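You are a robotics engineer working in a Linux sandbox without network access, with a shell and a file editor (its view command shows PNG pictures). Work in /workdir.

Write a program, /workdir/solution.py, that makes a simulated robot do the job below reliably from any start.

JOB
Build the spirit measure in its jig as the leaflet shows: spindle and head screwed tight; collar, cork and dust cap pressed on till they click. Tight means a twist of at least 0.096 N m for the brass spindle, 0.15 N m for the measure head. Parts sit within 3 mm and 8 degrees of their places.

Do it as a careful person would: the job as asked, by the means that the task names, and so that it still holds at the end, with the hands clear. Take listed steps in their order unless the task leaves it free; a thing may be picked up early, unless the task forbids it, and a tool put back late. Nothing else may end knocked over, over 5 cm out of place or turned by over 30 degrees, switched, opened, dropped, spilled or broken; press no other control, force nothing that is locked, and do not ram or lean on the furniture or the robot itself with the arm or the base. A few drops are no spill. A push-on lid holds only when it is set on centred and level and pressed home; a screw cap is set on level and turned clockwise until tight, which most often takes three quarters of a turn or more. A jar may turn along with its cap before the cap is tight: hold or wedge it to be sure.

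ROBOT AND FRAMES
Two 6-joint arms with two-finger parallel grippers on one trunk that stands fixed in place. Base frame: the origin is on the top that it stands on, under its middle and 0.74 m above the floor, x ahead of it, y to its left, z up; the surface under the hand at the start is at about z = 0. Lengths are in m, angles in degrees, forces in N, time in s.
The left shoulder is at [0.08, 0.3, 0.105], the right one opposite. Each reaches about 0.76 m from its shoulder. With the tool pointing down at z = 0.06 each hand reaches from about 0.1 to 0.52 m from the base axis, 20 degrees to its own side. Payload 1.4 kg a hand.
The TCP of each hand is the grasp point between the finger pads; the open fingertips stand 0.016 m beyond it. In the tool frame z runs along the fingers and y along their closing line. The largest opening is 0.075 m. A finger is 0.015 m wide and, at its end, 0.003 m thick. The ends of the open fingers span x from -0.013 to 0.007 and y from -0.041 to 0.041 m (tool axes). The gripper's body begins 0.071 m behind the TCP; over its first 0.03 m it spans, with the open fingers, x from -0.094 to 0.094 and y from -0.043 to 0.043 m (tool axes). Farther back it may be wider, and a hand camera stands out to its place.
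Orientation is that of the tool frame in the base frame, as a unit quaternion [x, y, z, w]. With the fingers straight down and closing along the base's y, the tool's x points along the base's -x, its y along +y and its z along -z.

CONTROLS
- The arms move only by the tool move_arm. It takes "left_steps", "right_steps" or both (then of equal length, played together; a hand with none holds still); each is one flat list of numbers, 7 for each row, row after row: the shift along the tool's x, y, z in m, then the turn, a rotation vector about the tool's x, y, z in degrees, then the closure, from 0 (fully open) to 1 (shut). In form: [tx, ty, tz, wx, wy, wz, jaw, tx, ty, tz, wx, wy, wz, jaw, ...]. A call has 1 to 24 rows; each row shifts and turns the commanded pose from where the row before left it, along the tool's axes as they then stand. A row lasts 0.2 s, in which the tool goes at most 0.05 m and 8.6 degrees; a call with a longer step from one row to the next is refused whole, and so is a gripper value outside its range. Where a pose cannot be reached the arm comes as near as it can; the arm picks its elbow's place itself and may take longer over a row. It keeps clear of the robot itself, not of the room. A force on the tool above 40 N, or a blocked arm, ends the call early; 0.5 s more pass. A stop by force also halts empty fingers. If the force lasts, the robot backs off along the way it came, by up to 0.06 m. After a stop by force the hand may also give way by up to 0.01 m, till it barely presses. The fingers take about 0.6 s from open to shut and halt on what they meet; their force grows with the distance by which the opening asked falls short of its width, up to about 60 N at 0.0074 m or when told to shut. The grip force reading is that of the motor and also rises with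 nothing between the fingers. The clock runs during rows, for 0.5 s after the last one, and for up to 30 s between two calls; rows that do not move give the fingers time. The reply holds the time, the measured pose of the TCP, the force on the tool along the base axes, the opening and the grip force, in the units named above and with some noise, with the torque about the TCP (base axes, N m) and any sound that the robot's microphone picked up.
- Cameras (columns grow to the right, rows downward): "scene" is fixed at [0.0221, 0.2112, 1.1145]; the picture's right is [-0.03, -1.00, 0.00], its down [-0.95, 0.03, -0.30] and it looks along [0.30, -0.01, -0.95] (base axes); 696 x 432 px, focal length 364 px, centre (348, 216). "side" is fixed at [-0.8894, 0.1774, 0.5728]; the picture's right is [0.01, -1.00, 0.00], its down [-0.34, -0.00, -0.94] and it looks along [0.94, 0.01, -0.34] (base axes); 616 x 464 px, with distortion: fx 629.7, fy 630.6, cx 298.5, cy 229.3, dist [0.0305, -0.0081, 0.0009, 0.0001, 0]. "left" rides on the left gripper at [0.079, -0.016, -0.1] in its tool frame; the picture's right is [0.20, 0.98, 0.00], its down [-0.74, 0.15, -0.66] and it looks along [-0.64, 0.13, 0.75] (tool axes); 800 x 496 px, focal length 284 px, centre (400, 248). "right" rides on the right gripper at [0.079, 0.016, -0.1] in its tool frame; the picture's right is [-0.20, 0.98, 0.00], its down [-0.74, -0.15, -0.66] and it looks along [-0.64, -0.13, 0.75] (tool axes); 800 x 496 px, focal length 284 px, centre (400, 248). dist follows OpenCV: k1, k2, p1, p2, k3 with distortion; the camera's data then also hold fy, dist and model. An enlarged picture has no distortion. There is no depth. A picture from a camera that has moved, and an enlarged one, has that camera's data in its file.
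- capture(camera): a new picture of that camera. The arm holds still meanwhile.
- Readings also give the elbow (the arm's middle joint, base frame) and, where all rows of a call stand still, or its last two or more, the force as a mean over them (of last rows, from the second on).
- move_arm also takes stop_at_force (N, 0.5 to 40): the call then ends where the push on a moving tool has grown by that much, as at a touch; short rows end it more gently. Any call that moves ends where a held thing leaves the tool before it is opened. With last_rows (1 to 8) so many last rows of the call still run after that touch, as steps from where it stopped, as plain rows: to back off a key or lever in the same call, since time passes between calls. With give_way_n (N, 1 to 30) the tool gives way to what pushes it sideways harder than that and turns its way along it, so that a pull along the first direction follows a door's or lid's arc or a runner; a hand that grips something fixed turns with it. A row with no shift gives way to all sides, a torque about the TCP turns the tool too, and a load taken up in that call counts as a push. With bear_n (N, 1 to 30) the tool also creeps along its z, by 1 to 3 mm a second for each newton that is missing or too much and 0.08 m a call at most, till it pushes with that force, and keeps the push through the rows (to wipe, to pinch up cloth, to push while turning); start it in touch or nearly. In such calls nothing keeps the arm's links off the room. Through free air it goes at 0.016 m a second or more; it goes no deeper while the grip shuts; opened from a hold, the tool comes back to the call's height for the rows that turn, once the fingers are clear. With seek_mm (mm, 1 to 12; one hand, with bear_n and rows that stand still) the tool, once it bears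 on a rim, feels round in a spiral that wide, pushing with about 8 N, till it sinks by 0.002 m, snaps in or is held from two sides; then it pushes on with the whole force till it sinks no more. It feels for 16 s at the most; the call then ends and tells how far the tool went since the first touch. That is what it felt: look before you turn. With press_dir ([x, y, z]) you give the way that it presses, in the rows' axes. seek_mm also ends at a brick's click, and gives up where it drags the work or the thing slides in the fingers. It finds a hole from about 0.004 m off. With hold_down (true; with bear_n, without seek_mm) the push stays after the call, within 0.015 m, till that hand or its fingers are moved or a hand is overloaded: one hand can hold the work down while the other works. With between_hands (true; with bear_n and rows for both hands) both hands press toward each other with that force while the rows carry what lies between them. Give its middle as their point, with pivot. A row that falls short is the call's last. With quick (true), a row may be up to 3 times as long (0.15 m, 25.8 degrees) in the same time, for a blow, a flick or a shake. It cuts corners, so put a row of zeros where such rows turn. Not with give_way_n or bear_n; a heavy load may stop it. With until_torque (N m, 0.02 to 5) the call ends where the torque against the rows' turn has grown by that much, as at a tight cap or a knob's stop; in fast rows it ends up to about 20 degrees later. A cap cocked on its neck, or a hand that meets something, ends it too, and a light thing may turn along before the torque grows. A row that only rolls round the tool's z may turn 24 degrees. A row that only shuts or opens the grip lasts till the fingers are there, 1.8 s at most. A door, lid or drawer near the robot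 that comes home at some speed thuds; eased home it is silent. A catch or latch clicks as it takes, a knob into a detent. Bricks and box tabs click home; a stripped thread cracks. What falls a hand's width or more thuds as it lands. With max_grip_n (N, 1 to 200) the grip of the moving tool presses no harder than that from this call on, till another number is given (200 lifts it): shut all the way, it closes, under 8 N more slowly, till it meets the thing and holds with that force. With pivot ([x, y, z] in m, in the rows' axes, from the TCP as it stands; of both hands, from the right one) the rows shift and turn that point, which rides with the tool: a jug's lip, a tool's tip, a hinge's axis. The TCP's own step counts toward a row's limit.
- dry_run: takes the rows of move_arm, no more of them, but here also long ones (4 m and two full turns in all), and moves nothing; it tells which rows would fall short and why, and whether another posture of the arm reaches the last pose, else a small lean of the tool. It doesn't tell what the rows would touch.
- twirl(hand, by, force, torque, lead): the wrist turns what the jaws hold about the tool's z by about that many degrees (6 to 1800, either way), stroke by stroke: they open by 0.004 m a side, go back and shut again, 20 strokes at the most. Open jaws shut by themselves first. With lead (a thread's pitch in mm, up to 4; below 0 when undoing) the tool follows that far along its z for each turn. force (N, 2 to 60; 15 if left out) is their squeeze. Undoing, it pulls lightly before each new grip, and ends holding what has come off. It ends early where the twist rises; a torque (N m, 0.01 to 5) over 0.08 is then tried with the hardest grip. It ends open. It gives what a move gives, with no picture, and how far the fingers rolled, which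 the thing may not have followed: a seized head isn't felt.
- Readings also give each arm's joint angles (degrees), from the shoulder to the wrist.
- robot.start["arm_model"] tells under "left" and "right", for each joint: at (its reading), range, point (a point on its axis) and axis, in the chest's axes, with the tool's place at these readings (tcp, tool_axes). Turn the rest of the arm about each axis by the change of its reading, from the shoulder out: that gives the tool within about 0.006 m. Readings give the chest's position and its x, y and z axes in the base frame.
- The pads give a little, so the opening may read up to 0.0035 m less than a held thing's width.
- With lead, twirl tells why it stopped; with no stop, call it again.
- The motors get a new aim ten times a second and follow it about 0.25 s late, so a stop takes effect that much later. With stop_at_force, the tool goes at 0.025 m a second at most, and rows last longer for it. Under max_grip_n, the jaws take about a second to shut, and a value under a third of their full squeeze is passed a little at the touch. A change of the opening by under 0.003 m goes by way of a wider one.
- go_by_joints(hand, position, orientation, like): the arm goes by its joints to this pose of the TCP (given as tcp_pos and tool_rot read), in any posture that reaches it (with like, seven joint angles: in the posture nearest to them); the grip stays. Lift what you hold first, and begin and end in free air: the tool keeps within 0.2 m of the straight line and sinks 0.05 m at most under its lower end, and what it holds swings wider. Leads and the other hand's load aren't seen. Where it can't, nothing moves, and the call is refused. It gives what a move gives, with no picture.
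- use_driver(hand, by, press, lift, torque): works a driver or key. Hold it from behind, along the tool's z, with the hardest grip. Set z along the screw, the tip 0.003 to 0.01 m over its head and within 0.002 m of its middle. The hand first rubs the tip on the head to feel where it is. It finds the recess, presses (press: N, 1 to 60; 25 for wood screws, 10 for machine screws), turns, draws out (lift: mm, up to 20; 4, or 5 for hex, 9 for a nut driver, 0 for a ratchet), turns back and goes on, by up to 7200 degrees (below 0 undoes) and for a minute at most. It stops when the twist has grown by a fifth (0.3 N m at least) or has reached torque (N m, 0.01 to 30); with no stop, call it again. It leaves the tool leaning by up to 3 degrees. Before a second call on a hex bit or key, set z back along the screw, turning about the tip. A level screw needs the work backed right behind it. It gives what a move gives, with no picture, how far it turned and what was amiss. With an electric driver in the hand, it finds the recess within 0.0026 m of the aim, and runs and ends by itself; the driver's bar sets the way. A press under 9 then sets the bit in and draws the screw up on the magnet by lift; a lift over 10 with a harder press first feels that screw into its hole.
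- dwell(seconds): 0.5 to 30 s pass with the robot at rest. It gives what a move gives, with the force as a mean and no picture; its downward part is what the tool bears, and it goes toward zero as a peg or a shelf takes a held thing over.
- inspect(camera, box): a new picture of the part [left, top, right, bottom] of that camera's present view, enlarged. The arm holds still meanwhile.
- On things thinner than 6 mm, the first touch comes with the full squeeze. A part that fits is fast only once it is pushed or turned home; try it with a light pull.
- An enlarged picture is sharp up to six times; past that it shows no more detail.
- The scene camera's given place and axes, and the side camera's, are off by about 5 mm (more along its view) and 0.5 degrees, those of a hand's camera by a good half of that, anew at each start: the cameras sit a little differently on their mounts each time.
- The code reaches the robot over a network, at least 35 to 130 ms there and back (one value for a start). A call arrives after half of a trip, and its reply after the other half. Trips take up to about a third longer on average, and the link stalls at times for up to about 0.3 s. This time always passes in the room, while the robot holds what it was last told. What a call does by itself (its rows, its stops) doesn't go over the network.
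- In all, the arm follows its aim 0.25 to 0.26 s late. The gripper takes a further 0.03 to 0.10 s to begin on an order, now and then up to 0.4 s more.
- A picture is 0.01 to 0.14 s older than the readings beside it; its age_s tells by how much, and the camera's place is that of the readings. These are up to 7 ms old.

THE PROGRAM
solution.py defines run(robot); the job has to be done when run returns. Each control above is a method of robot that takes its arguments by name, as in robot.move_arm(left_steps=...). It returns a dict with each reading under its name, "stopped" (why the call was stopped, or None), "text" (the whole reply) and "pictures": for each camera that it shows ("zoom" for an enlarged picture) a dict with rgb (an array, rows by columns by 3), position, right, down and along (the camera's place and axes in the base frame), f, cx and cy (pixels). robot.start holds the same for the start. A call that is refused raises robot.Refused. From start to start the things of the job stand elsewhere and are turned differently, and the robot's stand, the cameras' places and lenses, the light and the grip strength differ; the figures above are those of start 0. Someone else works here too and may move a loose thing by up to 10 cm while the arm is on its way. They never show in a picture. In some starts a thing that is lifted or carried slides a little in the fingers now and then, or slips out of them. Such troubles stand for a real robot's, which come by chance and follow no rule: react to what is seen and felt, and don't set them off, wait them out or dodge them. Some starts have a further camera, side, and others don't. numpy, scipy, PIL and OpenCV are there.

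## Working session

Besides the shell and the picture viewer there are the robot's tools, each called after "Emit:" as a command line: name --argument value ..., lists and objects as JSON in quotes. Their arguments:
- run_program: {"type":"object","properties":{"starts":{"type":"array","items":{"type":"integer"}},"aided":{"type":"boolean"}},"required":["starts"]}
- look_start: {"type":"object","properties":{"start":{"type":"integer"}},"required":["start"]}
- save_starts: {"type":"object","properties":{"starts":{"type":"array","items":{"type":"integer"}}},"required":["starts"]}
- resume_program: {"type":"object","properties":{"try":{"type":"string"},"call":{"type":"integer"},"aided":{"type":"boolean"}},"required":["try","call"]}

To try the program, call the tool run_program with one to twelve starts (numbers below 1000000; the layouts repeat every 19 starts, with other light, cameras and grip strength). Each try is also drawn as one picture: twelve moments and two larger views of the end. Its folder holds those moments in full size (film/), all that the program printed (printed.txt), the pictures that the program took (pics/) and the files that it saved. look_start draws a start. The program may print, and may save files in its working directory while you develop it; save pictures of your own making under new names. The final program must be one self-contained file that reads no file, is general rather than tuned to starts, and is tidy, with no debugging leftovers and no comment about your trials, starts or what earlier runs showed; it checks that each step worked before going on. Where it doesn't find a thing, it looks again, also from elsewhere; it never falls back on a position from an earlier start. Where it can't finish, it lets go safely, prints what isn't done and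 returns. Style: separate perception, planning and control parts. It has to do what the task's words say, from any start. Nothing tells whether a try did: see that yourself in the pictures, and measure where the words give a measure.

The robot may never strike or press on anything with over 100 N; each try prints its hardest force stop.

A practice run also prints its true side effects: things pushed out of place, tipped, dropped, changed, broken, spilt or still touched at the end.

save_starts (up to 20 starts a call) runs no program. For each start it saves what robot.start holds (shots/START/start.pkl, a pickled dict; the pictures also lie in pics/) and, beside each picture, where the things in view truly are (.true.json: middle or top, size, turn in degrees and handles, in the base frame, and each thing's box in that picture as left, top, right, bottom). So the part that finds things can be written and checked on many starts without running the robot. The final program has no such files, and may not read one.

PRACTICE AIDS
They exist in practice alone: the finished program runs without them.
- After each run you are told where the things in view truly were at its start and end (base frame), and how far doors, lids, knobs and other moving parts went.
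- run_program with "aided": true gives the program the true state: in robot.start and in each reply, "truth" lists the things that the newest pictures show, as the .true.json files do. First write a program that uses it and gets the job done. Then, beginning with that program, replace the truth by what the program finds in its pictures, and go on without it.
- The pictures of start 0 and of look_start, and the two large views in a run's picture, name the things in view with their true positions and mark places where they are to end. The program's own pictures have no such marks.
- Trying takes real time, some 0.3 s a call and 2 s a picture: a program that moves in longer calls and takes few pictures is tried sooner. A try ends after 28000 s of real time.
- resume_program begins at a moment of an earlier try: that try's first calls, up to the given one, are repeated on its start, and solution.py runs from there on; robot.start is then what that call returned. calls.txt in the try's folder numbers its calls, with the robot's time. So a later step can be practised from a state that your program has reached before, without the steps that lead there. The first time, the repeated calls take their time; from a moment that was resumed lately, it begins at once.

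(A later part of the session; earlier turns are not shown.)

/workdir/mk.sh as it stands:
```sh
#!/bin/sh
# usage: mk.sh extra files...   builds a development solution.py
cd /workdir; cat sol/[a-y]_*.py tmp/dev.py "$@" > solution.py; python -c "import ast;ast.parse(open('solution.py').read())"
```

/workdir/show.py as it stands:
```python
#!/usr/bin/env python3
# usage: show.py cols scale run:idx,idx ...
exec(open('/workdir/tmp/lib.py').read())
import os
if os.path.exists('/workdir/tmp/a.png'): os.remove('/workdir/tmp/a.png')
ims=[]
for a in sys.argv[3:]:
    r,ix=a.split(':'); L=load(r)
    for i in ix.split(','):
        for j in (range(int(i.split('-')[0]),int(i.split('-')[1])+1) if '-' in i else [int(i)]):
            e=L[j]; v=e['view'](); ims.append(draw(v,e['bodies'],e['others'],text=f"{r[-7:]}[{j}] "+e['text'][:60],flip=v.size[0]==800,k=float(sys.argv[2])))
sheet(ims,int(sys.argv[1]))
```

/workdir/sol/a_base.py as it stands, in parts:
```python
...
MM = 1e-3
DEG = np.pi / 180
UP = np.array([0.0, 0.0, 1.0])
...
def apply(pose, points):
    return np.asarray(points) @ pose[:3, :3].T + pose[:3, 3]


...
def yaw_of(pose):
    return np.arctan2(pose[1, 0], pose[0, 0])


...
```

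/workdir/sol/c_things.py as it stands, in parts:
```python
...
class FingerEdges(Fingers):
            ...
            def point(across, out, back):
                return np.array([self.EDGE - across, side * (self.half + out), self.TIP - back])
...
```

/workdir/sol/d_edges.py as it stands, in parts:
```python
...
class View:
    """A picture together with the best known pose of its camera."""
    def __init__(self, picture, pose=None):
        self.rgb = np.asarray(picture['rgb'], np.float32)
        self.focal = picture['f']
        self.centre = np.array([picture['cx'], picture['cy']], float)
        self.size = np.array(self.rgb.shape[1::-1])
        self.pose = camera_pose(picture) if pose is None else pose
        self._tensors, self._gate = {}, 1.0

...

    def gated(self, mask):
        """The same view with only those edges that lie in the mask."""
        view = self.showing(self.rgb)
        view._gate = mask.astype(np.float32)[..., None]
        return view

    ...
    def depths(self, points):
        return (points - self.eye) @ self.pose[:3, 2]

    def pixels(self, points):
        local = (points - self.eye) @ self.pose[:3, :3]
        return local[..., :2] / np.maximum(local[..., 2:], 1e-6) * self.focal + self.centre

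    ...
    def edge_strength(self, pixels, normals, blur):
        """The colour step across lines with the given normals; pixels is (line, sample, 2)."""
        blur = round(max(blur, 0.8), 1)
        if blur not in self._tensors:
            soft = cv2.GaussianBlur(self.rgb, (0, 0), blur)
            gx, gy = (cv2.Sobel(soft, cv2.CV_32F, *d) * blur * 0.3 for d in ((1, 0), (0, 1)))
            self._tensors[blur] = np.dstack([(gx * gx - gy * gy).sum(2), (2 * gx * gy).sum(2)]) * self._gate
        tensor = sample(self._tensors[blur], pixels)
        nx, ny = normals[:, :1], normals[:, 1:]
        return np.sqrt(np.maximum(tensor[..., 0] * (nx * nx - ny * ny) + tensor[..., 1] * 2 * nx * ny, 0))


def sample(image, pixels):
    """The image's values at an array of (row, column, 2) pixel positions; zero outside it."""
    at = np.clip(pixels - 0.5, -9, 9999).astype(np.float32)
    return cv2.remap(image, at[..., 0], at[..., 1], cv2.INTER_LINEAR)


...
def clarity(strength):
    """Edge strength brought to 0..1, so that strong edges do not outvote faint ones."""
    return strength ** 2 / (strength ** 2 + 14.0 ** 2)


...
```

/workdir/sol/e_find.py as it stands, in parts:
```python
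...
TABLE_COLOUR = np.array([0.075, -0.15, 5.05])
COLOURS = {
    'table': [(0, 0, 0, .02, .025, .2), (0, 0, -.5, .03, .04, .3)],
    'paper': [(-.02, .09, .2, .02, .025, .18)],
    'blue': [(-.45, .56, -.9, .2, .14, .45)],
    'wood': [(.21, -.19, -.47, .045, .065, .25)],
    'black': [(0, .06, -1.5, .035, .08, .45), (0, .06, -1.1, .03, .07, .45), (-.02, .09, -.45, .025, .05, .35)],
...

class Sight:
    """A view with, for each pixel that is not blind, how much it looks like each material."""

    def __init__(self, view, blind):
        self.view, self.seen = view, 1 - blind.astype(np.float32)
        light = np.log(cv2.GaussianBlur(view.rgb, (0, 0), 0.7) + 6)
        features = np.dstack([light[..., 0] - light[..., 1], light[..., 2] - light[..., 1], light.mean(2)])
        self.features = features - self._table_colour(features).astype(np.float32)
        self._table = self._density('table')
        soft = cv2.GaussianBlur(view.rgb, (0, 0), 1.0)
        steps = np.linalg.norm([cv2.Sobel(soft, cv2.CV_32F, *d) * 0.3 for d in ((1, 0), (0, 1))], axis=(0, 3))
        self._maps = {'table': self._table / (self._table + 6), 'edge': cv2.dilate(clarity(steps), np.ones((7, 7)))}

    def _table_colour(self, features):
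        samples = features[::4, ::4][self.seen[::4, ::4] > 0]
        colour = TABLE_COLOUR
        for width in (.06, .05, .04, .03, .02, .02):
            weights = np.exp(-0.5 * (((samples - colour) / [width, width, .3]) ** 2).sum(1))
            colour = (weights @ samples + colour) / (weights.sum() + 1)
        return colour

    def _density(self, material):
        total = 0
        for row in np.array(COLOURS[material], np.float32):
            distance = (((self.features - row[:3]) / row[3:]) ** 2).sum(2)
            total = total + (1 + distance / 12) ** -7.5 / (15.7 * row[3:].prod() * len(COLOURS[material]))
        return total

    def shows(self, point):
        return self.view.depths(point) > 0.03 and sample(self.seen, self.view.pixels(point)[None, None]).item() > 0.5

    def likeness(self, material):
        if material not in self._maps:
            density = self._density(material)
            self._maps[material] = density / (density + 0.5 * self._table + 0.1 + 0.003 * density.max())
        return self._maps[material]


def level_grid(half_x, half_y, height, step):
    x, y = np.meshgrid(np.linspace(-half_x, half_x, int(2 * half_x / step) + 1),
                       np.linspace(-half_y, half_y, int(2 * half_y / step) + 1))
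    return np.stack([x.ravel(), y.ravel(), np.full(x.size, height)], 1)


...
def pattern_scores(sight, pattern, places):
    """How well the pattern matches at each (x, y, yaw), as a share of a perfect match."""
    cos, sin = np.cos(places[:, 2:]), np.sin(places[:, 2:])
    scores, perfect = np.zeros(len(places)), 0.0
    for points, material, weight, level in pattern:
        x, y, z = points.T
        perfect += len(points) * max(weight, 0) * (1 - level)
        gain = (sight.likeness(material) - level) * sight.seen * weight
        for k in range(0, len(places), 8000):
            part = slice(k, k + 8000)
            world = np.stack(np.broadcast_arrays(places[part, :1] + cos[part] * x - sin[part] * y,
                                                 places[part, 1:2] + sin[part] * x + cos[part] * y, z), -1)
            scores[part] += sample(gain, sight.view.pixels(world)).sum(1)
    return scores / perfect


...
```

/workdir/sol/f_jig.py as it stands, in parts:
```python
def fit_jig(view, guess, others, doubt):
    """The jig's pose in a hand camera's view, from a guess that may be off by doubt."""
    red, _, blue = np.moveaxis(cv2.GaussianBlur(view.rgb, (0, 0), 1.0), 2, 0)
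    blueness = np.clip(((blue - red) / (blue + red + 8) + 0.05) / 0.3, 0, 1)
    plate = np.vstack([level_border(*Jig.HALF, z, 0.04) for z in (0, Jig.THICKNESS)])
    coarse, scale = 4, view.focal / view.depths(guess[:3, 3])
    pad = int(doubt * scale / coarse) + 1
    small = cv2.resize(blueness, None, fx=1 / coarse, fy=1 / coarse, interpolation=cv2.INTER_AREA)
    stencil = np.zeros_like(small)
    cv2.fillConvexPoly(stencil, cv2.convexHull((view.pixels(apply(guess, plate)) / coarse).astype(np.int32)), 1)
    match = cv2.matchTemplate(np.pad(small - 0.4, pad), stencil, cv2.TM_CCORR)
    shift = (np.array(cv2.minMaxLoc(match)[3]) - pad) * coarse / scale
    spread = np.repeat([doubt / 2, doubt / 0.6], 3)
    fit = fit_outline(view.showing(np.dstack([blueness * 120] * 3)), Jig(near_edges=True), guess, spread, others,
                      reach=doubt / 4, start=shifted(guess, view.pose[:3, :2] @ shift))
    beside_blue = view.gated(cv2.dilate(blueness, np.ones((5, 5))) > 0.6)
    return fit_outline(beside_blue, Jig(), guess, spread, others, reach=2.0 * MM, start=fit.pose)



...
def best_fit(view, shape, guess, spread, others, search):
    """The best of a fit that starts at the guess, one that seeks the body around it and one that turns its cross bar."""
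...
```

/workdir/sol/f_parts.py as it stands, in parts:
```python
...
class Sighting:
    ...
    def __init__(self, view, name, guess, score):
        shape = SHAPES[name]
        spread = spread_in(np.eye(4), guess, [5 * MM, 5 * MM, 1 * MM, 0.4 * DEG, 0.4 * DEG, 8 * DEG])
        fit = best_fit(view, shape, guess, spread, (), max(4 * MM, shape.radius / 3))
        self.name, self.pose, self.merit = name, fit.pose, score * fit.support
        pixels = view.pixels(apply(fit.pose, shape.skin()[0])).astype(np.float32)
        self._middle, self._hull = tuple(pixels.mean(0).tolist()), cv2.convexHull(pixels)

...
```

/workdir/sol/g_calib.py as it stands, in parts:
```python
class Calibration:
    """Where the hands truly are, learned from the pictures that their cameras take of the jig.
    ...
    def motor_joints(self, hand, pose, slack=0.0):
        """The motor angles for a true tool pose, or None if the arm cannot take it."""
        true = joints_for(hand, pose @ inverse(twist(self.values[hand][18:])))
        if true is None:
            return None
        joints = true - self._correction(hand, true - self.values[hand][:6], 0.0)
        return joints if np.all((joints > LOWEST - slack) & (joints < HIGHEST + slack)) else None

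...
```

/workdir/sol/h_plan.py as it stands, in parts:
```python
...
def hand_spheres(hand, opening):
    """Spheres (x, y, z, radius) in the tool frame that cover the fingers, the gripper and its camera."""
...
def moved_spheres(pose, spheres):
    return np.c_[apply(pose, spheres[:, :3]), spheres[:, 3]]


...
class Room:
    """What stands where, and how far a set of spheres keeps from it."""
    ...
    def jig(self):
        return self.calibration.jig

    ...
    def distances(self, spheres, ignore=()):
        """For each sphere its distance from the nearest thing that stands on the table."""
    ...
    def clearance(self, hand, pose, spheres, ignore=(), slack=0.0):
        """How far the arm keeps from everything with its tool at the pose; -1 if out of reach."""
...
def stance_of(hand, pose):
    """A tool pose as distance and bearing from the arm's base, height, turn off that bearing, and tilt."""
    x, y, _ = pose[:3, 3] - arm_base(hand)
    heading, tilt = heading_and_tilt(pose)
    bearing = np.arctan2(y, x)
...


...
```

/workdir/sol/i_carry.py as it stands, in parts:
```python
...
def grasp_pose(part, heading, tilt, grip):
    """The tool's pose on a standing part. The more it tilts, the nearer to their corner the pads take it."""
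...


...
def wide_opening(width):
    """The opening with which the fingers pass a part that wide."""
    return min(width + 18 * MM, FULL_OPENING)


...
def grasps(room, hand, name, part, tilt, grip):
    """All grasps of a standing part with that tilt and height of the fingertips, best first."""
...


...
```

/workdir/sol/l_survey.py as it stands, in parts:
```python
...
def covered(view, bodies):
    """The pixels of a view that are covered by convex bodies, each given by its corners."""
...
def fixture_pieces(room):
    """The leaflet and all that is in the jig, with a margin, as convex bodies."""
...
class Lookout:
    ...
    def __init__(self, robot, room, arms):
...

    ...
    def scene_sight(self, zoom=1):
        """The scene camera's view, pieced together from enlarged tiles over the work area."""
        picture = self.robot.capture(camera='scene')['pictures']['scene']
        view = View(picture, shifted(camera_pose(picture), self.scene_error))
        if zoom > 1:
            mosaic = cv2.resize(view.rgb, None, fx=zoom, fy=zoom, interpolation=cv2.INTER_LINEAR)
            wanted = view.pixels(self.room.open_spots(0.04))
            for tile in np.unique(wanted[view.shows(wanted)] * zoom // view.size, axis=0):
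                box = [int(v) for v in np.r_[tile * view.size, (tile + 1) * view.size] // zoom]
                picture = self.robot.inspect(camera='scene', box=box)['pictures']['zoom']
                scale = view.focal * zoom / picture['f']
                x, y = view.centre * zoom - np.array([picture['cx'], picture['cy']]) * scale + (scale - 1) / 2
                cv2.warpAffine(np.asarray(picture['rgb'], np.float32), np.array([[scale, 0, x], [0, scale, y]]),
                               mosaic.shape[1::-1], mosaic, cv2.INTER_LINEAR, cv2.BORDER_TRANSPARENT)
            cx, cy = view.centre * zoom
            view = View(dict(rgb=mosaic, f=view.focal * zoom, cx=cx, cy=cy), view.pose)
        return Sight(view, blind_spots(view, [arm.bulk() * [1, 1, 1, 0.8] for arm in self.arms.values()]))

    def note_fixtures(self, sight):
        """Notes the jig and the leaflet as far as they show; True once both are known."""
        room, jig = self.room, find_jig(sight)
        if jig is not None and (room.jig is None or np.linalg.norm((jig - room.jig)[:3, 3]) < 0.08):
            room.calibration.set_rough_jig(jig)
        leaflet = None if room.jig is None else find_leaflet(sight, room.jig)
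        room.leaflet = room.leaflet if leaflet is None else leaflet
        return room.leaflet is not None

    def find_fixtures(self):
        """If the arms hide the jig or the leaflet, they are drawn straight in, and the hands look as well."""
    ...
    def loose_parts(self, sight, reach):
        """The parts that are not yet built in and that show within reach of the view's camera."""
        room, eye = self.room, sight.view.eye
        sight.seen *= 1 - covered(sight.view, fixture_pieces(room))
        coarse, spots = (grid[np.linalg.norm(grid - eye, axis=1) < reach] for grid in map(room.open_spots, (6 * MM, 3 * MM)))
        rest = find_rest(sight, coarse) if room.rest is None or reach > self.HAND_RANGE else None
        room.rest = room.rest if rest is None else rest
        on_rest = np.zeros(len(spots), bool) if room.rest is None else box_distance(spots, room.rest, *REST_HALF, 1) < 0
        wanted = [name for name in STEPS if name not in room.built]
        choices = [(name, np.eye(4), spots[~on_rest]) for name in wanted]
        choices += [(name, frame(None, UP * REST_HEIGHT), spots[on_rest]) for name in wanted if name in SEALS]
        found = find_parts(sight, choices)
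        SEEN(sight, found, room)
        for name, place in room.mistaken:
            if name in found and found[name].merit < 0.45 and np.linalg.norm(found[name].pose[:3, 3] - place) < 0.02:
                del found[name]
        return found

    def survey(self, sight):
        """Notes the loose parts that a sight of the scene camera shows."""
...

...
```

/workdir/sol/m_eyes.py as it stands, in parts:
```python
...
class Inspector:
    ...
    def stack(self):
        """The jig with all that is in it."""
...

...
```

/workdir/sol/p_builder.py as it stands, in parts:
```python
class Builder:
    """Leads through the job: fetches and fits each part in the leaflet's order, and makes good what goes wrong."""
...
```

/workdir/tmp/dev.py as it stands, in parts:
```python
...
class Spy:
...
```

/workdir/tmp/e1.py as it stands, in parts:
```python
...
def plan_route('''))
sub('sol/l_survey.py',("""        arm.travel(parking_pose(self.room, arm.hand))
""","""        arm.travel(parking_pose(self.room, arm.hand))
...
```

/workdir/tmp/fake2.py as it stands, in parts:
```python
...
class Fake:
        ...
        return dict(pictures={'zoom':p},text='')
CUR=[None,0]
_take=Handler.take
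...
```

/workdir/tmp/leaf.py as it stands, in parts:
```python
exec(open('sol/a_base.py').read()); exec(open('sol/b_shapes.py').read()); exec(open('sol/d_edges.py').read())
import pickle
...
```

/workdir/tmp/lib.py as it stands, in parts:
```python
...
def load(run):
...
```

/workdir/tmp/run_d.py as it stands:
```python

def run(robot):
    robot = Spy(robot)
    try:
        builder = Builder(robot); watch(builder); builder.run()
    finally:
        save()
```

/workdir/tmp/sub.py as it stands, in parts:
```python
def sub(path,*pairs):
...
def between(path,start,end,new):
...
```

```bash
cd /workdir; ./show.py 1 0.6 020_start41:0; cp tmp/a.png tmp/b.png; sed -n 1,40p runs/020_start41/notes.txt | grep -v ' jig \| mount' | cut -c1-200; sed -n 228,260p runs/020_start43/notes.txt | cut -c1-200;  sed -n 90,115p runs/020_start48/notes.txt | cut -c1-200
```

```text
[0]    38 seen: bar 0.16/-315!!, spring 0.22/-348!!, spindle 0.76/-14, red 0.48/-12, tube 0.64/-6, green 0.47/-14, head 0.33/-7, collar 0.17/-674!! 
   99 left 8 [-0.28 -0.6  -0.15 -2.07  0.63 -0.84  0.    0.08  0.09  0.22  0.16  0.   -0.1  -0.02  0.01 -0.07 -0.03 -0.07] [-0.26 -0.19 -0.05] [-0.4  -0.05  0.01] [ 318.72 -152.56] [  4.72 -11.6    0.
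  159 right 8 [-1.29 -0.22  0.02  0.99  0.31  0.87  0.    0.04  0.07  0.44  0.06  0.   -0.08 -0.01  0.01 -0.07 -0.01 -0.07] [-1.1   0.19  0.24] [ 0.06 -0.38 -0.01] [ 314.37 -154.71] [  0.37 -13.75   0
[23]   166 seen: collar 0.56/665!! 
[24]   172 seen: cork 0.62/-17 
[25]   178 seen: bar 0.21/598!!, spring 0.15/48!!, tube 0.54/5, head 0.59/7, collar 0.62/669!!, cork 0.25/5, cap 0.77/-9 
[26]   183 seen: bar 0.68/306!!, tube 0.49/2, collar 0.57/667!!, cork 0.54/7, cap 0.70/2 
[27]   189 seen: bar 0.62/305!!, spring 0.15/605!!, tube 0.53/3, head 0.53/4, cap 0.77/3 
[28]   195 seen: bar 0.20/608!!, spring 0.46/357!!, housing 0.27/-4, spindle 0.67/8, red 0.35/6 
  195 ===== push bar
  195 checkpoint push bar call 107
  195 FAILURE push bar no hand can bring the push bar to the jig
  195    true push bar [0.0, 0.049] yaw 100.00 tilt 0 [0.2, -0.169]
  195 checkpoint trouble call 108
  200 FAILURE push bar no hand can bring the push bar to the jig
  200    true push bar [0.0, 0.049] yaw 100.00 tilt 0 [0.2, -0.169]
  200 checkpoint trouble call 110
  203 FAILURE push bar no hand can bring the push bar to the jig
[89]   558 seat brass spindle 0.69 [-0.16 -0.07 59.52] [-0.47  0.7 ]
  558    true brass spindle [0.06, 0.113] yaw -156.00 tilt 0 [0.265, -0.25]
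  558 ===== red seal
  558 checkpoint red seal call 312
  558 grasp right 10.00 47.66 
[90]   564 seen: red 0.48/2, green 0.45/1 
[91]   564 locate red seal 0.83 [-0.43 -0.38  0.97] z 13.09
[92]   564 locate red seal 0.84 [-0.04 -0.02  0.07] z 13.15
  564 reach [ -2.59  -2.52 -55.38]
[93]   568 locate red seal 0.78 [-0.89 -0.73  0.35] z 13.50
  568 reach [-1.86 -0.36 -0.06]
  572 shut red seal 0.00 38.00
  572 FAILURE red seal the fingers missed the red seal
  572    true red seal [0.012, 0.017] yaw -55.00 tilt 0 [0.23, -0.118]
  572 checkpoint trouble call 321
[94]   576 seen: red 0.46/-10, green 0.47/1 
  576 grasp right 10.00 2.51 
[95]   582 seen: red 0.51/0, tube 0.41/2, green 0.31/2 
[96]   582 locate red seal 0.83 [-0.32  0.06  0.62] z 12.74
[97]   582 locate red seal 0.87 [-0.08 -0.01  0.13] z 12.86
  582 reach [ -1.49  -0.19 -56.33]
[98]   587 locate red seal 0.75 [-0.47 -1.08  0.52] z 13.38
  587 reach [-1.31 -0.78  0.29]
  591 shut red seal 0.00 26.00
  591 FAILURE red seal the fingers missed the red seal
  591    true red seal [0.012, 0.017] yaw -55.00 tilt 0 [0.23, -0.118]
  591 checkpoint trouble call 333
[99]   595 seen: red 0.46/-10, tube 0.37/0, green 0.30/0, collar 0.21/2 
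  595 grasp right 10.00 92.42 
[100]   602 seen: red 0.38/1, green 0.18/1 
[101]   602 locate red seal 0.82 [ 0.07 -0.39  0.69] z 13.12
[102]   602 locate red seal 0.84 [-0.01 -0.03  0.03] z 13.14
  602 reach [ -0.95   0.71 -56.33]
  261 seen h 51.64 off [-0.18 -0.11] lean 1.83 w 18.60 [-0.4, -0.9, 0.6] [0.01, 0.0, -0.02] [-0.07  0.39 -0.1   0.32  0.05  0.11]
  265 lower h 32.83 off [ 0.61 -0.31] lean 0.12 w 18.60 [1.2, 1.9, -0.2] [-0.03, -0.03, -0.02] [-0.07 -0.24 -0.27  0.23  0.1  -0.  ]
[46]   268 stack 0.61 [-0.13 -0.89  0.18 -0.21 -0.05 -0.06]
[47]   268 seat return spring 0.81 [-0.19 -0.06 34.23] [-0.19  0.05]
  268    true return spring [0.034, 0.052] yaw 178.00 tilt 0 [0.315, -0.15]
  268 ===== chrome housing
  268 checkpoint chrome housing call 155
  268 grasp right 20.00 74.43 
[48]   275 seen: red 0.16/9, green 0.44/9 
[49]   275 locate chrome housing 0.51 [11.65  2.8   6.1 ] z 6.08
[50]   275 locate chrome housing 0.57 [-0.02  0.    0.06] z 6.14
  275 FAILURE chrome housing the right hand cannot reach that far
  275    true chrome housing [0.0, 0.021] yaw -29.00 tilt 0 [0.21, 0.226]
  275 checkpoint trouble call 161
[51]   280 seen: green 0.49/1 
[52]   294 seen: housing 0.57/-4, spindle 0.66/6, red 0.67/5, tube 0.66/8, green 0.51/15, head 0.65/0, collar 0.80/0, cork 0.67/0, cap 0.84/2 
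  294 grasp right 20.00 59.43 
[53]   316 seen: housing 0.16/16, red 0.58/15, green 0.47/19 
[54]   316 locate chrome housing 0.54 [12.28  2.45  6.16] z 6.15
[55]   316 locate chrome housing 0.60 [-0.04  0.03  0.06] z 6.20
  316 FAILURE chrome housing the right hand cannot reach that far
  316    true chrome housing [0.0, 0.021] yaw -29.00 tilt 0 [0.21, 0.226]
  316 checkpoint trouble call 183
[56]   321 seen: red 0.57/0, green 0.48/0 
[57]   334 seen: housing 0.57/-4, spindle 0.66/0, red 0.67/15, tube 0.65/0, green 0.51/19, head 0.65/0, collar 0.81/0, cork 0.67/0, cap 0.83/0 
  334 grasp right 20.00 89.43 
```

View /workdir/tmp/b.png

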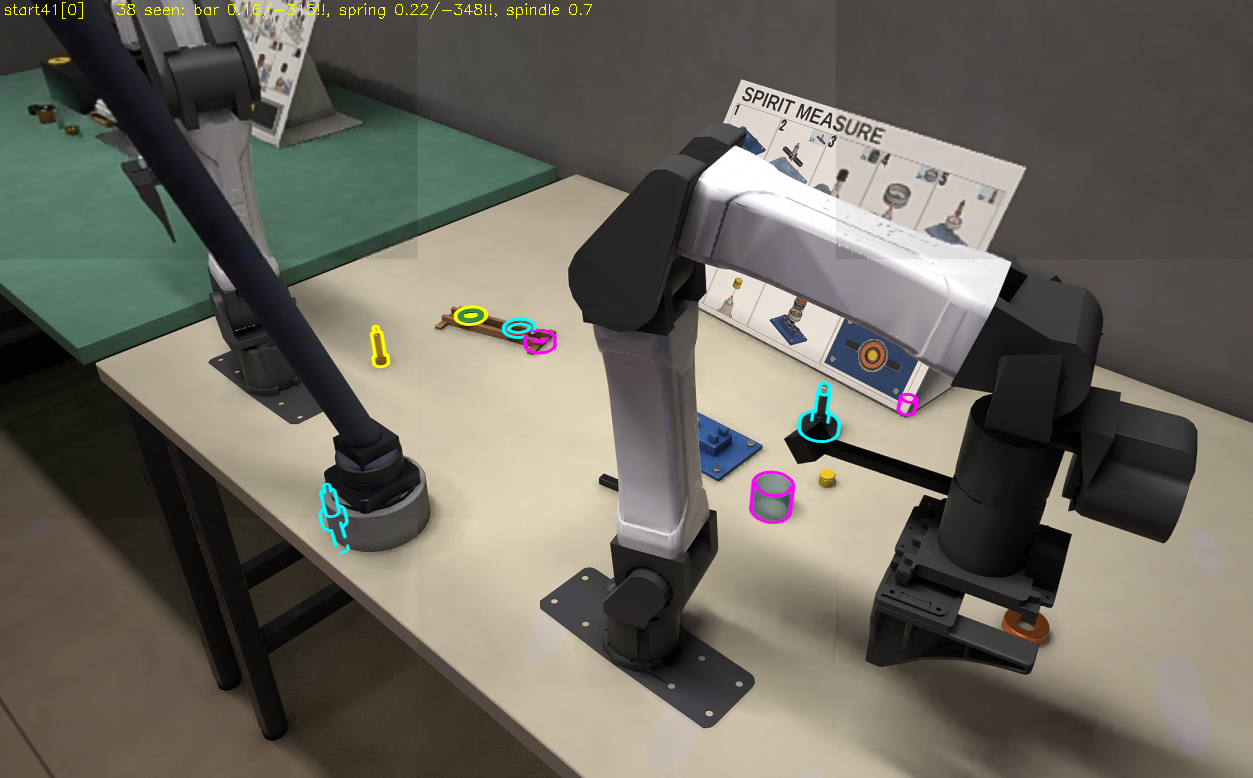

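```bash
cd /workdir; grep 'mount' runs/020_start43/notes.txt | cut -c1-200; grep ' jig ' runs/020_start43/notes.txt | cut -c1-200;  grep -h 'mount' runs/020_start{38,40,41,45,48,49,50}/notes.txt | cut -c1-120; ./show.py 3 0.66 020_start43:12,13,14,93 020_start48:49,50
```

```text
[1]    29 mount left 0.85 [-0.06 -0.29  0.22 -3.57 -9.85 -3.37]
[2]    30 mount left 0.78 [-0.03 -0.3   0.12 -3.06 -8.71 -3.07]
[3]    32 mount left 0.85 [-0.09 -0.29  0.2  -2.63 -9.03 -3.01]
[12]    87 mount right 0.58 [ 3.6   1.19  2.48 -3.38  5.87  1.92]
[13]    89 mount right 0.02 [ 3.58  1.2   2.44 -2.95  5.74  1.9 ]
[14]    91 mount right 0.09 [ 3.59  1.2   2.52 -2.95  6.03  2.59]
[4]    32 jig left 0.71 [-8.87  5.82  3.74 -3.2  -0.01 -0.79]
[5]    42 jig left 0.65 [ 1.13 -0.89  0.4  -0.13 -0.25  0.25]
[6]    47 jig left 0.67 [-2.44  3.19  0.37  0.05  0.2  -0.08]
[7]    51 jig left 0.69 [ 0.46 -1.77 -0.27 -0.19 -0.05  0.25]
[8]    55 jig left 0.68 [ 0.97 -1.7   0.41 -0.31 -0.17  0.38]
[9]    60 jig left 0.67 [ 0.6   0.63 -0.52 -0.26  0.07 -0.11]
[10]    64 jig left 0.68 [ 0.79 -0.27 -1.08  0.02 -0.05  0.07]
[11]    68 jig left 0.60 [-0.48 -0.48 -1.88  0.05  0.25 -0.12]
[15]    91 jig right 0.70 [-3.83  6.82  8.59 -1.34  0.11 -1.  ]
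[16]    98 jig right 0.68 [-3.69 -2.58 -2.61 -0.02 -0.47  0.26]
[17]   102 jig right 0.66 [-2.43  1.09 -2.08  0.2   0.18  0.02]
[18]   107 jig right 0.69 [ 1.7  -0.1   1.31  0.25 -0.6   0.18]
[19]   114 jig right 0.64 [ 2.34  2.44 -0.96  0.09 -0.06 -0.13]
[20]   119 jig right 0.71 [2.05 2.82 0.34 0.43 0.41 0.07]
[21]   124 jig right 0.60 [ 1.68  0.01  0.38 -0.06 -0.01 -0.03]
[22]   129 jig right 0.70 [0.12 1.92 0.28 0.22 0.27 0.06]
[1]    38 mount right 0.89 [ 0.58  2.9   3.46  4.35 -7.22 -1.49]
[2]    41 mount right 0.73 [ 0.59  2.87  3.21  2.87 -7.83 -3.42]
[3]    43 mount right 0.87 [ 0.58  2.88  3.3   2.75 -8.46 -3.36]
[12]    92 mount left 0.86 [ 0.55 -1.31  2.69  3.91 -7.06 -3.34]
[13]    94 mount left 0.91 [ 0.59 -1.26  2.89  3.56 -6.6  -2.63]
[14]    96 mount left 0.90 [ 0.61 -1.27  2.78  3.67 -6.79 -2.61]
[1]    22 mount left 0.51 [-0.72  0.37 -0.44 -4.4  -7.13  0.36]
[2]    25 mount left 0.14 [-1.32  0.06  1.   -1.27 -7.3  -5.14]
[3]    27 mount left 0.41 [ -1.51  -0.15   1.29  -5.    -7.3  -11.29]
[12]    78 mount right 0.91 [ 3.17  0.76 -3.4  -0.98 -5.1   3.14]
[13]    80 mount right 0.76 [ 3.18  0.73 -3.52 -2.48 -5.55  1.47]
[14]    82 mount right 0.91 [ 3.19  0.74 -3.51 -2.64 -5.46  1.38]
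[1]    60 mount left 0.80 [-1.45  1.81 -0.74 -3.59 -9.31 -2.97]
[2]    62 mount left 0.76 [-1.47  1.8  -0.77 -3.46 -9.71 -2.9 ]
[3]    64 mount left 0.80 [-1.58  1.83 -0.63 -3.31 -9.67 -2.82]
[12]   118 mount right 0.87 [-3.23  6.47  2.74 -3.49 -4.99  5.19]
[13]   121 mount right 0.92 [-3.18  6.42  2.76 -5.08 -4.57  3.27]
[14]   123 mount right 0.89 [-3.13  6.43  2.66 -4.98 -4.55  3.34]
[1]    22 mount left 0.88 [-5.2  -1.14  1.29  1.29 -2.48 -5.99]
[2]    24 mount left 0.74 [-5.21 -1.15  1.12  2.18 -2.88 -5.46]
[3]    26 mount left 0.88 [-5.24 -1.14  1.23  2.14 -2.52 -5.33]
[12]    76 mount right 0.86 [ 4.29 -1.36 -2.05  2.73  0.81  0.58]
[13]    78 mount right 0.75 [ 4.3  -1.38 -2.13  2.04  0.99 -0.44]
[14]    80 mount right 0.82 [ 4.21 -1.4  -2.    2.    1.11 -0.71]
[1]    27 mount left 0.79 [-1.01 -1.8  -2.35  1.59 -7.78 -2.38]
[2]    29 mount left 0.73 [-0.96 -1.79 -2.42  1.94 -5.74 -1.92]
[3]    30 mount left 0.86 [-0.91 -1.79 -2.46  2.02 -4.83 -2.38]
[12]    88 mount right 0.91 [ 2.84  2.61 -2.8  -1.49 -5.43  5.35]
[13]    90 mount right 0.80 [ 2.88  2.56 -2.82 -2.8  -4.99  3.51]
[14]    92 mount right 0.90 [ 2.9   2.57 -2.87 -2.87 -5.01  3.56]
[1]    29 mount right 0.81 [ 3.16  1.71 -2.42  1.52 -7.46  0.32]
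[2]    30 mount right 0.78 [ 3.19  1.63 -2.58 -1.88 -7.77 -3.4 ]
[3]    32 mount right 0.75 [ 3.11  1.62 -2.45 -2.16 -7.74 -3.63]
[12]    89 mount left 0.90 [-1.38  5.1   3.76 -1.54 -3.24 -5.47]
[13]    91 mount left 0.75 [-1.41  5.07  3.61 -1.34 -3.68 -5.68]
[14]    93 mount left 0.90 [-1.29  5.05  3.51 -1.4  -2.85 -6.31]
[1]    22 mount left 0.84 [ 2.18 -0.01  0.2   5.76 -4.52 -5.57]
[2]    24 mount left 0.69 [ 2.17 -0.02 -0.06  6.8  -4.47 -4.88]
[3]    26 mount left 0.68 [ 2.08  0.01 -0.01  7.52 -5.1  -4.23]
[12]    77 mount right 0.93 [-2.19  1.85  4.71  4.12 -9.34 -2.15]
[13]    79 mount right 0.81 [-2.16  1.81  4.61  2.7  -9.48 -4.07]
[14]    81 mount right 0.89 [-2.19  1.81  4.64  2.39 -9.69 -4.39]
```

View /workdir/tmp/a.png

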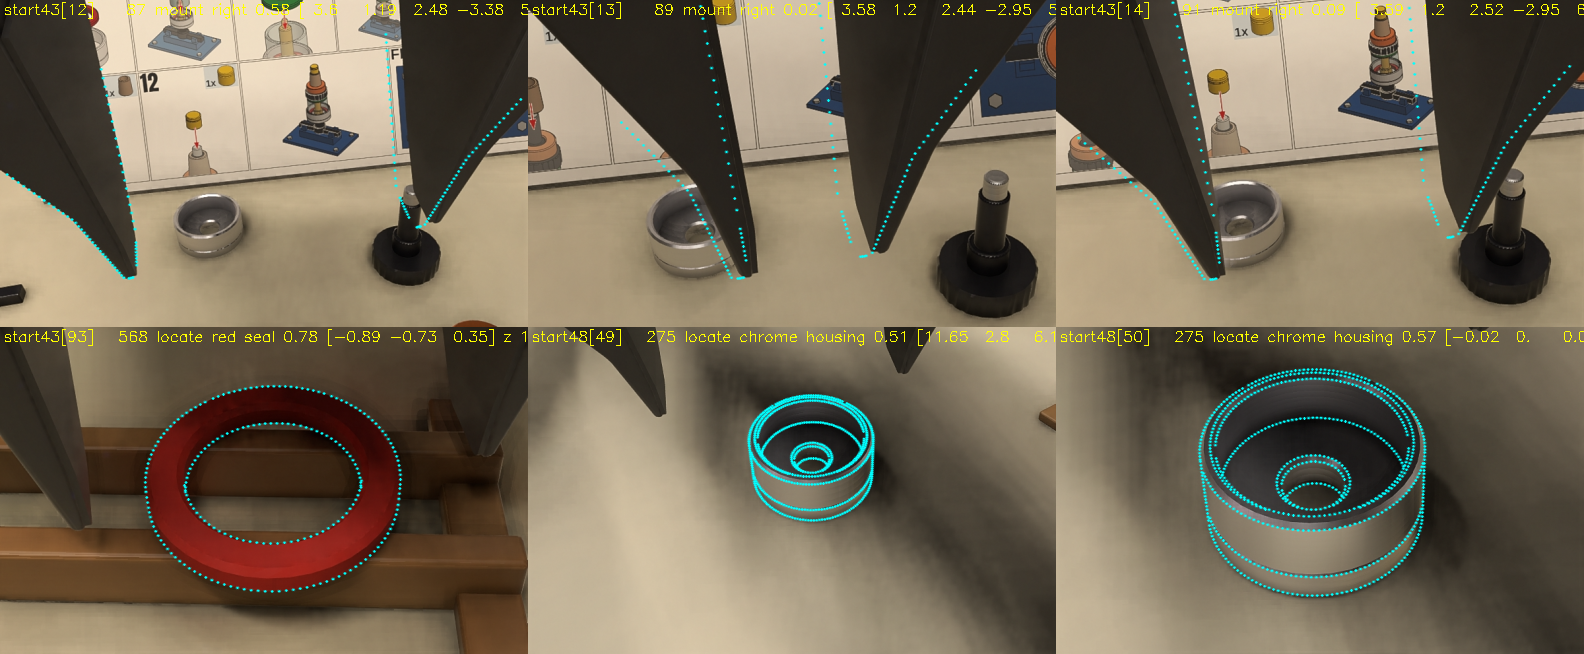

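```bash
cd /workdir; grep -n 'grasp\|=====\|checkpoint green\|seen:' runs/020_start38/notes.txt | cut -c1-200 | tail -14; cat > tmp/t1.py <<'E'
exec(open('/workdir/tmp/lib.py').read())
def room_of(run,n=None):
    ck=pickle.load(open('/workdir/runs/%s/ck.pkl'%run,'rb')); n=n or max(ck); st=pickle.loads(ck[n])
    room=Room(Calibration()); room.calibration.__dict__.update(st['cal']); room.__dict__.update(st['room']); return room,st
room,st=room_of('020_start38')
print({k:v[:3,3].round(3) for k,v in room.loose.items()}, room.rest[:3,3], yaw_of(room.rest)/DEG, room.leaflet[:3,3], room.jig[:3,3],yaw_of(room.jig)/DEG)
name='green seal'; part=room.loose[name]; hand='left'
for tilt in [30,40,46,52,58,63,67]:
    for grip in (1,):
        out=[]
        for turn in range(-45,46,15):
            pose=grasp_pose(part,stance_of(hand,part)[1]+turn*DEG,tilt*DEG,grip*MM); sp=hand_spheres(hand,wide_opening(.04))
            j=room.calibration.motor_joints(hand,pose)
            out.append('%5.0f/%4.0f'%(room.clearance(hand,pose,sp,(name,'rest'))*1000, room.distances(moved_spheres(pose,sp),(name,'rest')).min()*1000))
        print(tilt,grip,out, len(grasps(room,hand,name,part,tilt*DEG,grip*MM)))
E
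python tmp/t1.py; ./show.py 1 0.6 020_start38:0
```

```text
114:[55]   300 seen: housing 0.29/3, spindle 0.63/1, red 0.37/1, green 0.33/1 
139:  336 ===== brass spindle
141:  336 grasp left 12.00 -6.22 
142:[65]   342 seen: spindle 0.69/2, tube 0.24/2, green 0.44/7, cork 0.62/1 
260:  643 ===== red seal
262:  643 grasp left 30.00 -7.81 relay
263:[103]   649 seen: red 0.46/2, green 0.45/1 
275:  676 grasp left 10.00 -3.08 
276:[108]   680 seen: red 0.82/2, green 0.41/3 
301:  711 ===== sight tube
303:  711 grasp left 10.00 -23.30 
304:[118]   715 seen: green 0.40/24 
329:  745 ===== green seal
330:  745 checkpoint green seal call 411
{'green seal': array([ 0.7 ,  0.26, -0.  ]), 'measure head': array([ 0.35,  0.  , -0.  ]), 'copper collar': array([ 0.08,  0.13, -0.  ]), 'tapered cork': array([ 0.52,  0.06, -0.  ]), 'dust cap': array([ 0.2 , -0.01, -0.  ])} [0.63 0.24 0.  ] 20.64 [0.67 0.02 0.  ] [0.4  0.16 0.  ] 44.01644475178967
30 1 ['-1000/  41', '-1000/  35', '-1000/  30', '-1000/  25', '-1000/  22', '-1000/  20', '-1000/  19'] 0
40 1 ['-1000/  42', '-1000/  36', '   30/  30', '   26/  26', '   23/  23', '-1000/  20', '-1000/  19'] 0
46 1 ['-1000/  42', '   20/  37', '   20/  31', '   20/  27', '   20/  23', '   20/  20', '-1000/  19'] 0
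52 1 ['   -9/  43', '   -9/  38', '   -9/  32', '   -9/  27', '   -9/  23', '   -9/  20', '   -9/  19'] 0
58 1 ['  -38/  45', '  -38/  39', '  -38/  33', '  -38/  27', '  -38/  23', '  -38/  20', '  -38/  15'] 0
63 1 ['  -63/  45', '  -63/  39', '  -63/  33', '  -63/  27', '  -63/  23', '  -63/  20', '  -63/   9'] 0
67 1 ['  -82/  45', '  -82/  39', '  -82/  33', '  -82/  28', '  -82/  23', '  -82/  20', '  -82/   4'] 0
```

View /workdir/tmp/a.png

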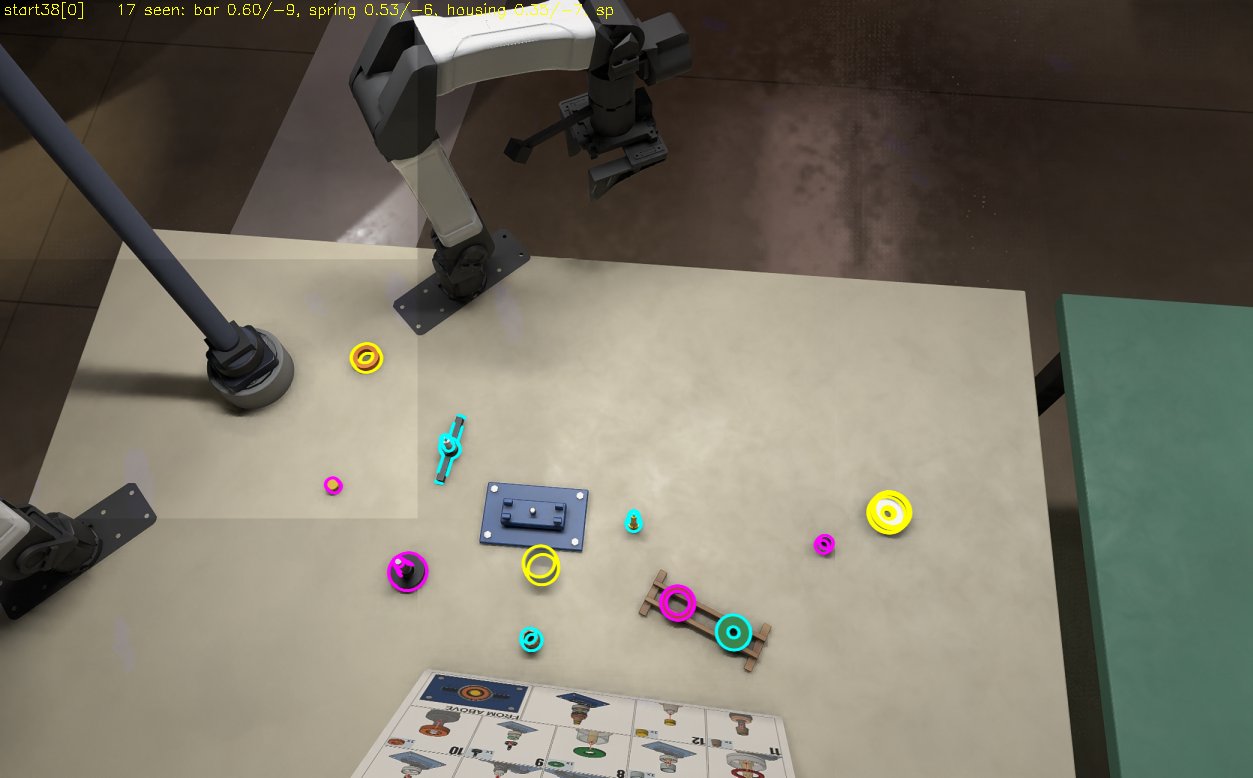

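```bash
cd /workdir; cat > tmp/mem.py <<'E'
import resource,sys,time
def rss(w): print(w, resource.getrusage(resource.RUSAGE_SELF).ru_maxrss//1024,'MB', '%.1f'%time.process_time())
src=open('/workdir/tmp/fake2.py').read()
exec(src[:src.index('CUR=[None,0]')]); CUR=[None,0]
def note(*a,**k): pass
def SEEN(s,f,r): print({n:round(x.merit,2) for n,x in f.items()})
rss('import')
robot=Spy(Fake(N)); b=Builder(robot); b.lookout.find_fixtures(); rss('fixtures')
s=b.lookout.scene_sight(3); rss('sight')
b.lookout.note_fixtures(s); rss('note')
b.lookout.survey(s); rss('survey')
E
./mk.sh tmp/run_d.py; python tmp/mem.py 3; cat tmp/sub.py
```

```text
import 103 MB 0.5
fixtures 157 MB 0.6
sight 502 MB 1.4
note 502 MB 1.8
{'push bar': np.float64(0.52), 'return spring': np.float64(0.39), 'chrome housing': np.float64(0.29), 'brass spindle': np.float64(0.45), 'red seal': np.float64(0.32), 'sight tube': np.float64(0.26), 'green seal': np.float64(0.32), 'measure head': np.float64(0.31), 'copper collar': np.float64(0.52), 'dust cap': np.float64(0.51)}
survey 525 MB 6.6
def sub(path,*pairs):
    if isinstance(pairs[0],str): pairs=[pairs]
    elif isinstance(pairs[0],list): pairs=pairs[0]
    s=open(path).read()
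    for a,b in pairs:
        if a not in s: print('!!! NOT FOUND in',path,repr(a[:90]))
        s=s.replace(a,b)
    open(path,'w').write(s)
def between(path,start,end,new):
    s=open(path).read(); a=s.index(start); b=s.index(end,a) if end else len(s)
    open(path,'w').write(s[:a]+new+s[b:])
```

```bash
cd /workdir; cat > tmp/edit.py <<'E'
exec(open('/workdir/tmp/sub.py').read())
sub('sol/d_edges.py',[
("        self.rgb = np.asarray(picture['rgb'], np.float32)\n","        self.rgb = np.asarray(picture['rgb'])\n"),
('''    def gated(self, mask):''','''    def around(self, point, radius):
        """The part of the view that shows a ball round the point."""
        middle, half = self.pixels(point), radius * self.focal / max(self.depths(point), radius)
        low = np.clip(middle - half, 0, self.size - 16).astype(int)
        high = np.maximum(middle + half, low + 16).astype(int)
        cx, cy = self.centre - low
        return View(dict(rgb=self.rgb[low[1]:high[1], low[0]:high[0]], f=self.focal, cx=cx, cy=cy), self.pose)

    def soft(self, blur):
        """The picture's three colour planes, blurred."""
        return [cv2.GaussianBlur(plane.astype(np.float32), (0, 0), blur) for plane in np.moveaxis(self.rgb, 2, 0)]

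    def gated(self, mask):'''),
("""            soft = cv2.GaussianBlur(self.rgb, (0, 0), blur)
            gx, gy = (cv2.Sobel(soft, cv2.CV_32F, *d) * blur * 0.3 for d in ((1, 0), (0, 1)))
            self._tensors[blur] = np.dstack([(gx * gx - gy * gy).sum(2), (2 * gx * gy).sum(2)]) * self._gate
""","""            slopes = (gradients(plane, 0.3 * blur) for plane in self.soft(blur))
            self._tensors[blur] = sum(np.dstack([x * x - y * y, 2 * x * y]) for x, y in slopes) * self._gate
"""),
('''def sample(image, pixels):''','''def gradients(plane, scale):
    return [cv2.Sobel(plane, cv2.CV_32F, *direction, scale=scale) for direction in ((1, 0), (0, 1))]


def sample(image, pixels):'''),
])
between('sol/e_find.py',"    def __init__(self, view, blind):","def level_grid",'''    def __init__(self, view, blind):
        self.view, self.seen, self._maps = view, blind == 0, {}
        steps = np.sqrt(sum(slope ** 2 for plane in view.soft(1.0) for slope in gradients(plane, 0.3)))
        self._keep('edge', cv2.dilate(clarity(steps), np.ones((7, 7))))
        self._features = colour_features(view)
        for feature, table in zip(self._features, self._table_colour()):
            feature -= table
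        self._table = self._density('table')
        self._keep('table', self._table / (self._table + 6))

    def _keep(self, material, likeness):
        self._maps[material] = cv2.convertScaleAbs(likeness, alpha=255)

    def _table_colour(self):
        samples = np.stack([feature[::4, ::4][self.seen[::4, ::4]] for feature in self._features], 1)
        colour = TABLE_COLOUR
        for width in (.06, .05, .04, .03, .02, .02):
            weights = np.exp(-0.5 * (((samples - colour) / [width, width, .3]) ** 2).sum(1))
            colour = (weights @ samples + colour) / (weights.sum() + 1)
        return colour

    def _density(self, material):
        total = 0
        for row in np.array(COLOURS[material], np.float32):
            distance = sum(((feature - row[k]) / row[3 + k]) ** 2 for k, feature in enumerate(self._features))
            total += (1 + distance / 12) ** -7.5 / (15.7 * row[3:].prod() * len(COLOURS[material]))
        return total

    def shows(self, point):
        column, row = pixel = self.view.pixels(point)
        return self.view.depths(point) > 0.03 and self.view.shows(pixel) and self.seen[int(row), int(column)]

    def likeness(self, material):
        if material not in self._maps:
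            density = self._density(material)
            self._keep(material, density / (density + 0.5 * self._table + 0.1 + 0.003 * density.max()))
        return self._maps[material] / np.float32(255)


''')
sub('sol/e_find.py',[
('''class Sight:''','''def colour_features(view):
    red, green, blue = (np.log(plane + 6, out=plane) for plane in view.soft(0.7))
    return red - green, blue - green, (red + green + blue) / 3


class Sight:'''),
("range(0, len(places), 8000):\n            part = slice(k, k + 8000)","range(0, len(places), 2000):\n            part = slice(k, k + 2000)"),
])
sub('sol/f_jig.py',[("np.moveaxis(cv2.GaussianBlur(view.rgb, (0, 0), 1.0), 2, 0)","view.soft(1.0)")])
sub('sol/f_parts.py',[("fit = best_fit(view, shape, guess, spread, (), max(4 * MM, shape.radius / 3))",
"""near = view.around(apply(guess, UP * shape.height / 2), shape.extent + shape.height / 2 + 25 * MM)
        fit = best_fit(near, shape, guess, spread, (), max(4 * MM, shape.radius / 3))""")])
sub('sol/l_survey.py',[("sight.seen *= 1 - covered(sight.view, fixture_pieces(room))","sight.seen &= covered(sight.view, fixture_pieces(room)) == 0"),
("np.asarray(picture['rgb'], np.float32)","np.asarray(picture['rgb'])")])
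E
python tmp/edit.py; ./mk.sh tmp/run_d.py; python tmp/mem.py 3; python -c "
import pickle; s=pickle.load(open('shots/3/start.pkl','rb')); print(s['pictures']['scene']['rgb'].dtype)"; grep -n 'seen\b' sol/*.py | grep -v '^sol/[dgmo]' | cut -c1-160
```

```text
import 103 MB 0.4
fixtures 125 MB 0.6
sight 205 MB 0.8
note 215 MB 1.2
{'push bar': np.float64(0.52), 'return spring': np.float64(0.38), 'chrome housing': np.float64(0.3), 'brass spindle': np.float64(0.45), 'red seal': np.float64(0.32), 'sight tube': np.float64(0.26), 'green seal': np.float64(0.32), 'measure head': np.float64(0.31), 'copper collar': np.float64(0.52), 'dust cap': np.float64(0.51)}
survey 264 MB 4.8
uint8
sol/b_shapes.py:59:        """Points of the contours seen from the eye, with their tangents and outward directions."""
sol/e_find.py:32:        self.view, self.seen, self._maps = view, blind == 0, {}
sol/e_find.py:45:        samples = np.stack([feature[::4, ::4][self.seen[::4, ::4]] for feature in self._features], 1)
sol/e_find.py:61:        return self.view.depths(point) > 0.03 and self.view.shows(pixel) and self.seen[int(row), int(column)]
sol/e_find.py:109:        gain = (sight.likeness(material) - level) * sight.seen * weight
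sol/e_find.py:140:    view, like = sight.view, sight.likeness(material) * sight.seen
sol/h_plan.py:102:        """Corrects the places of all that was seen beside the jig."""
sol/l_survey.py:104:        sight.seen &= covered(sight.view, fixture_pieces(room)) == 0
sol/l_survey.py:170:        """Learns an arm's errors from views of the jig; False if it has seen too little."""
sol/n_hands.py:28:            raise Failure(f'the {name} is not where it was seen')
```

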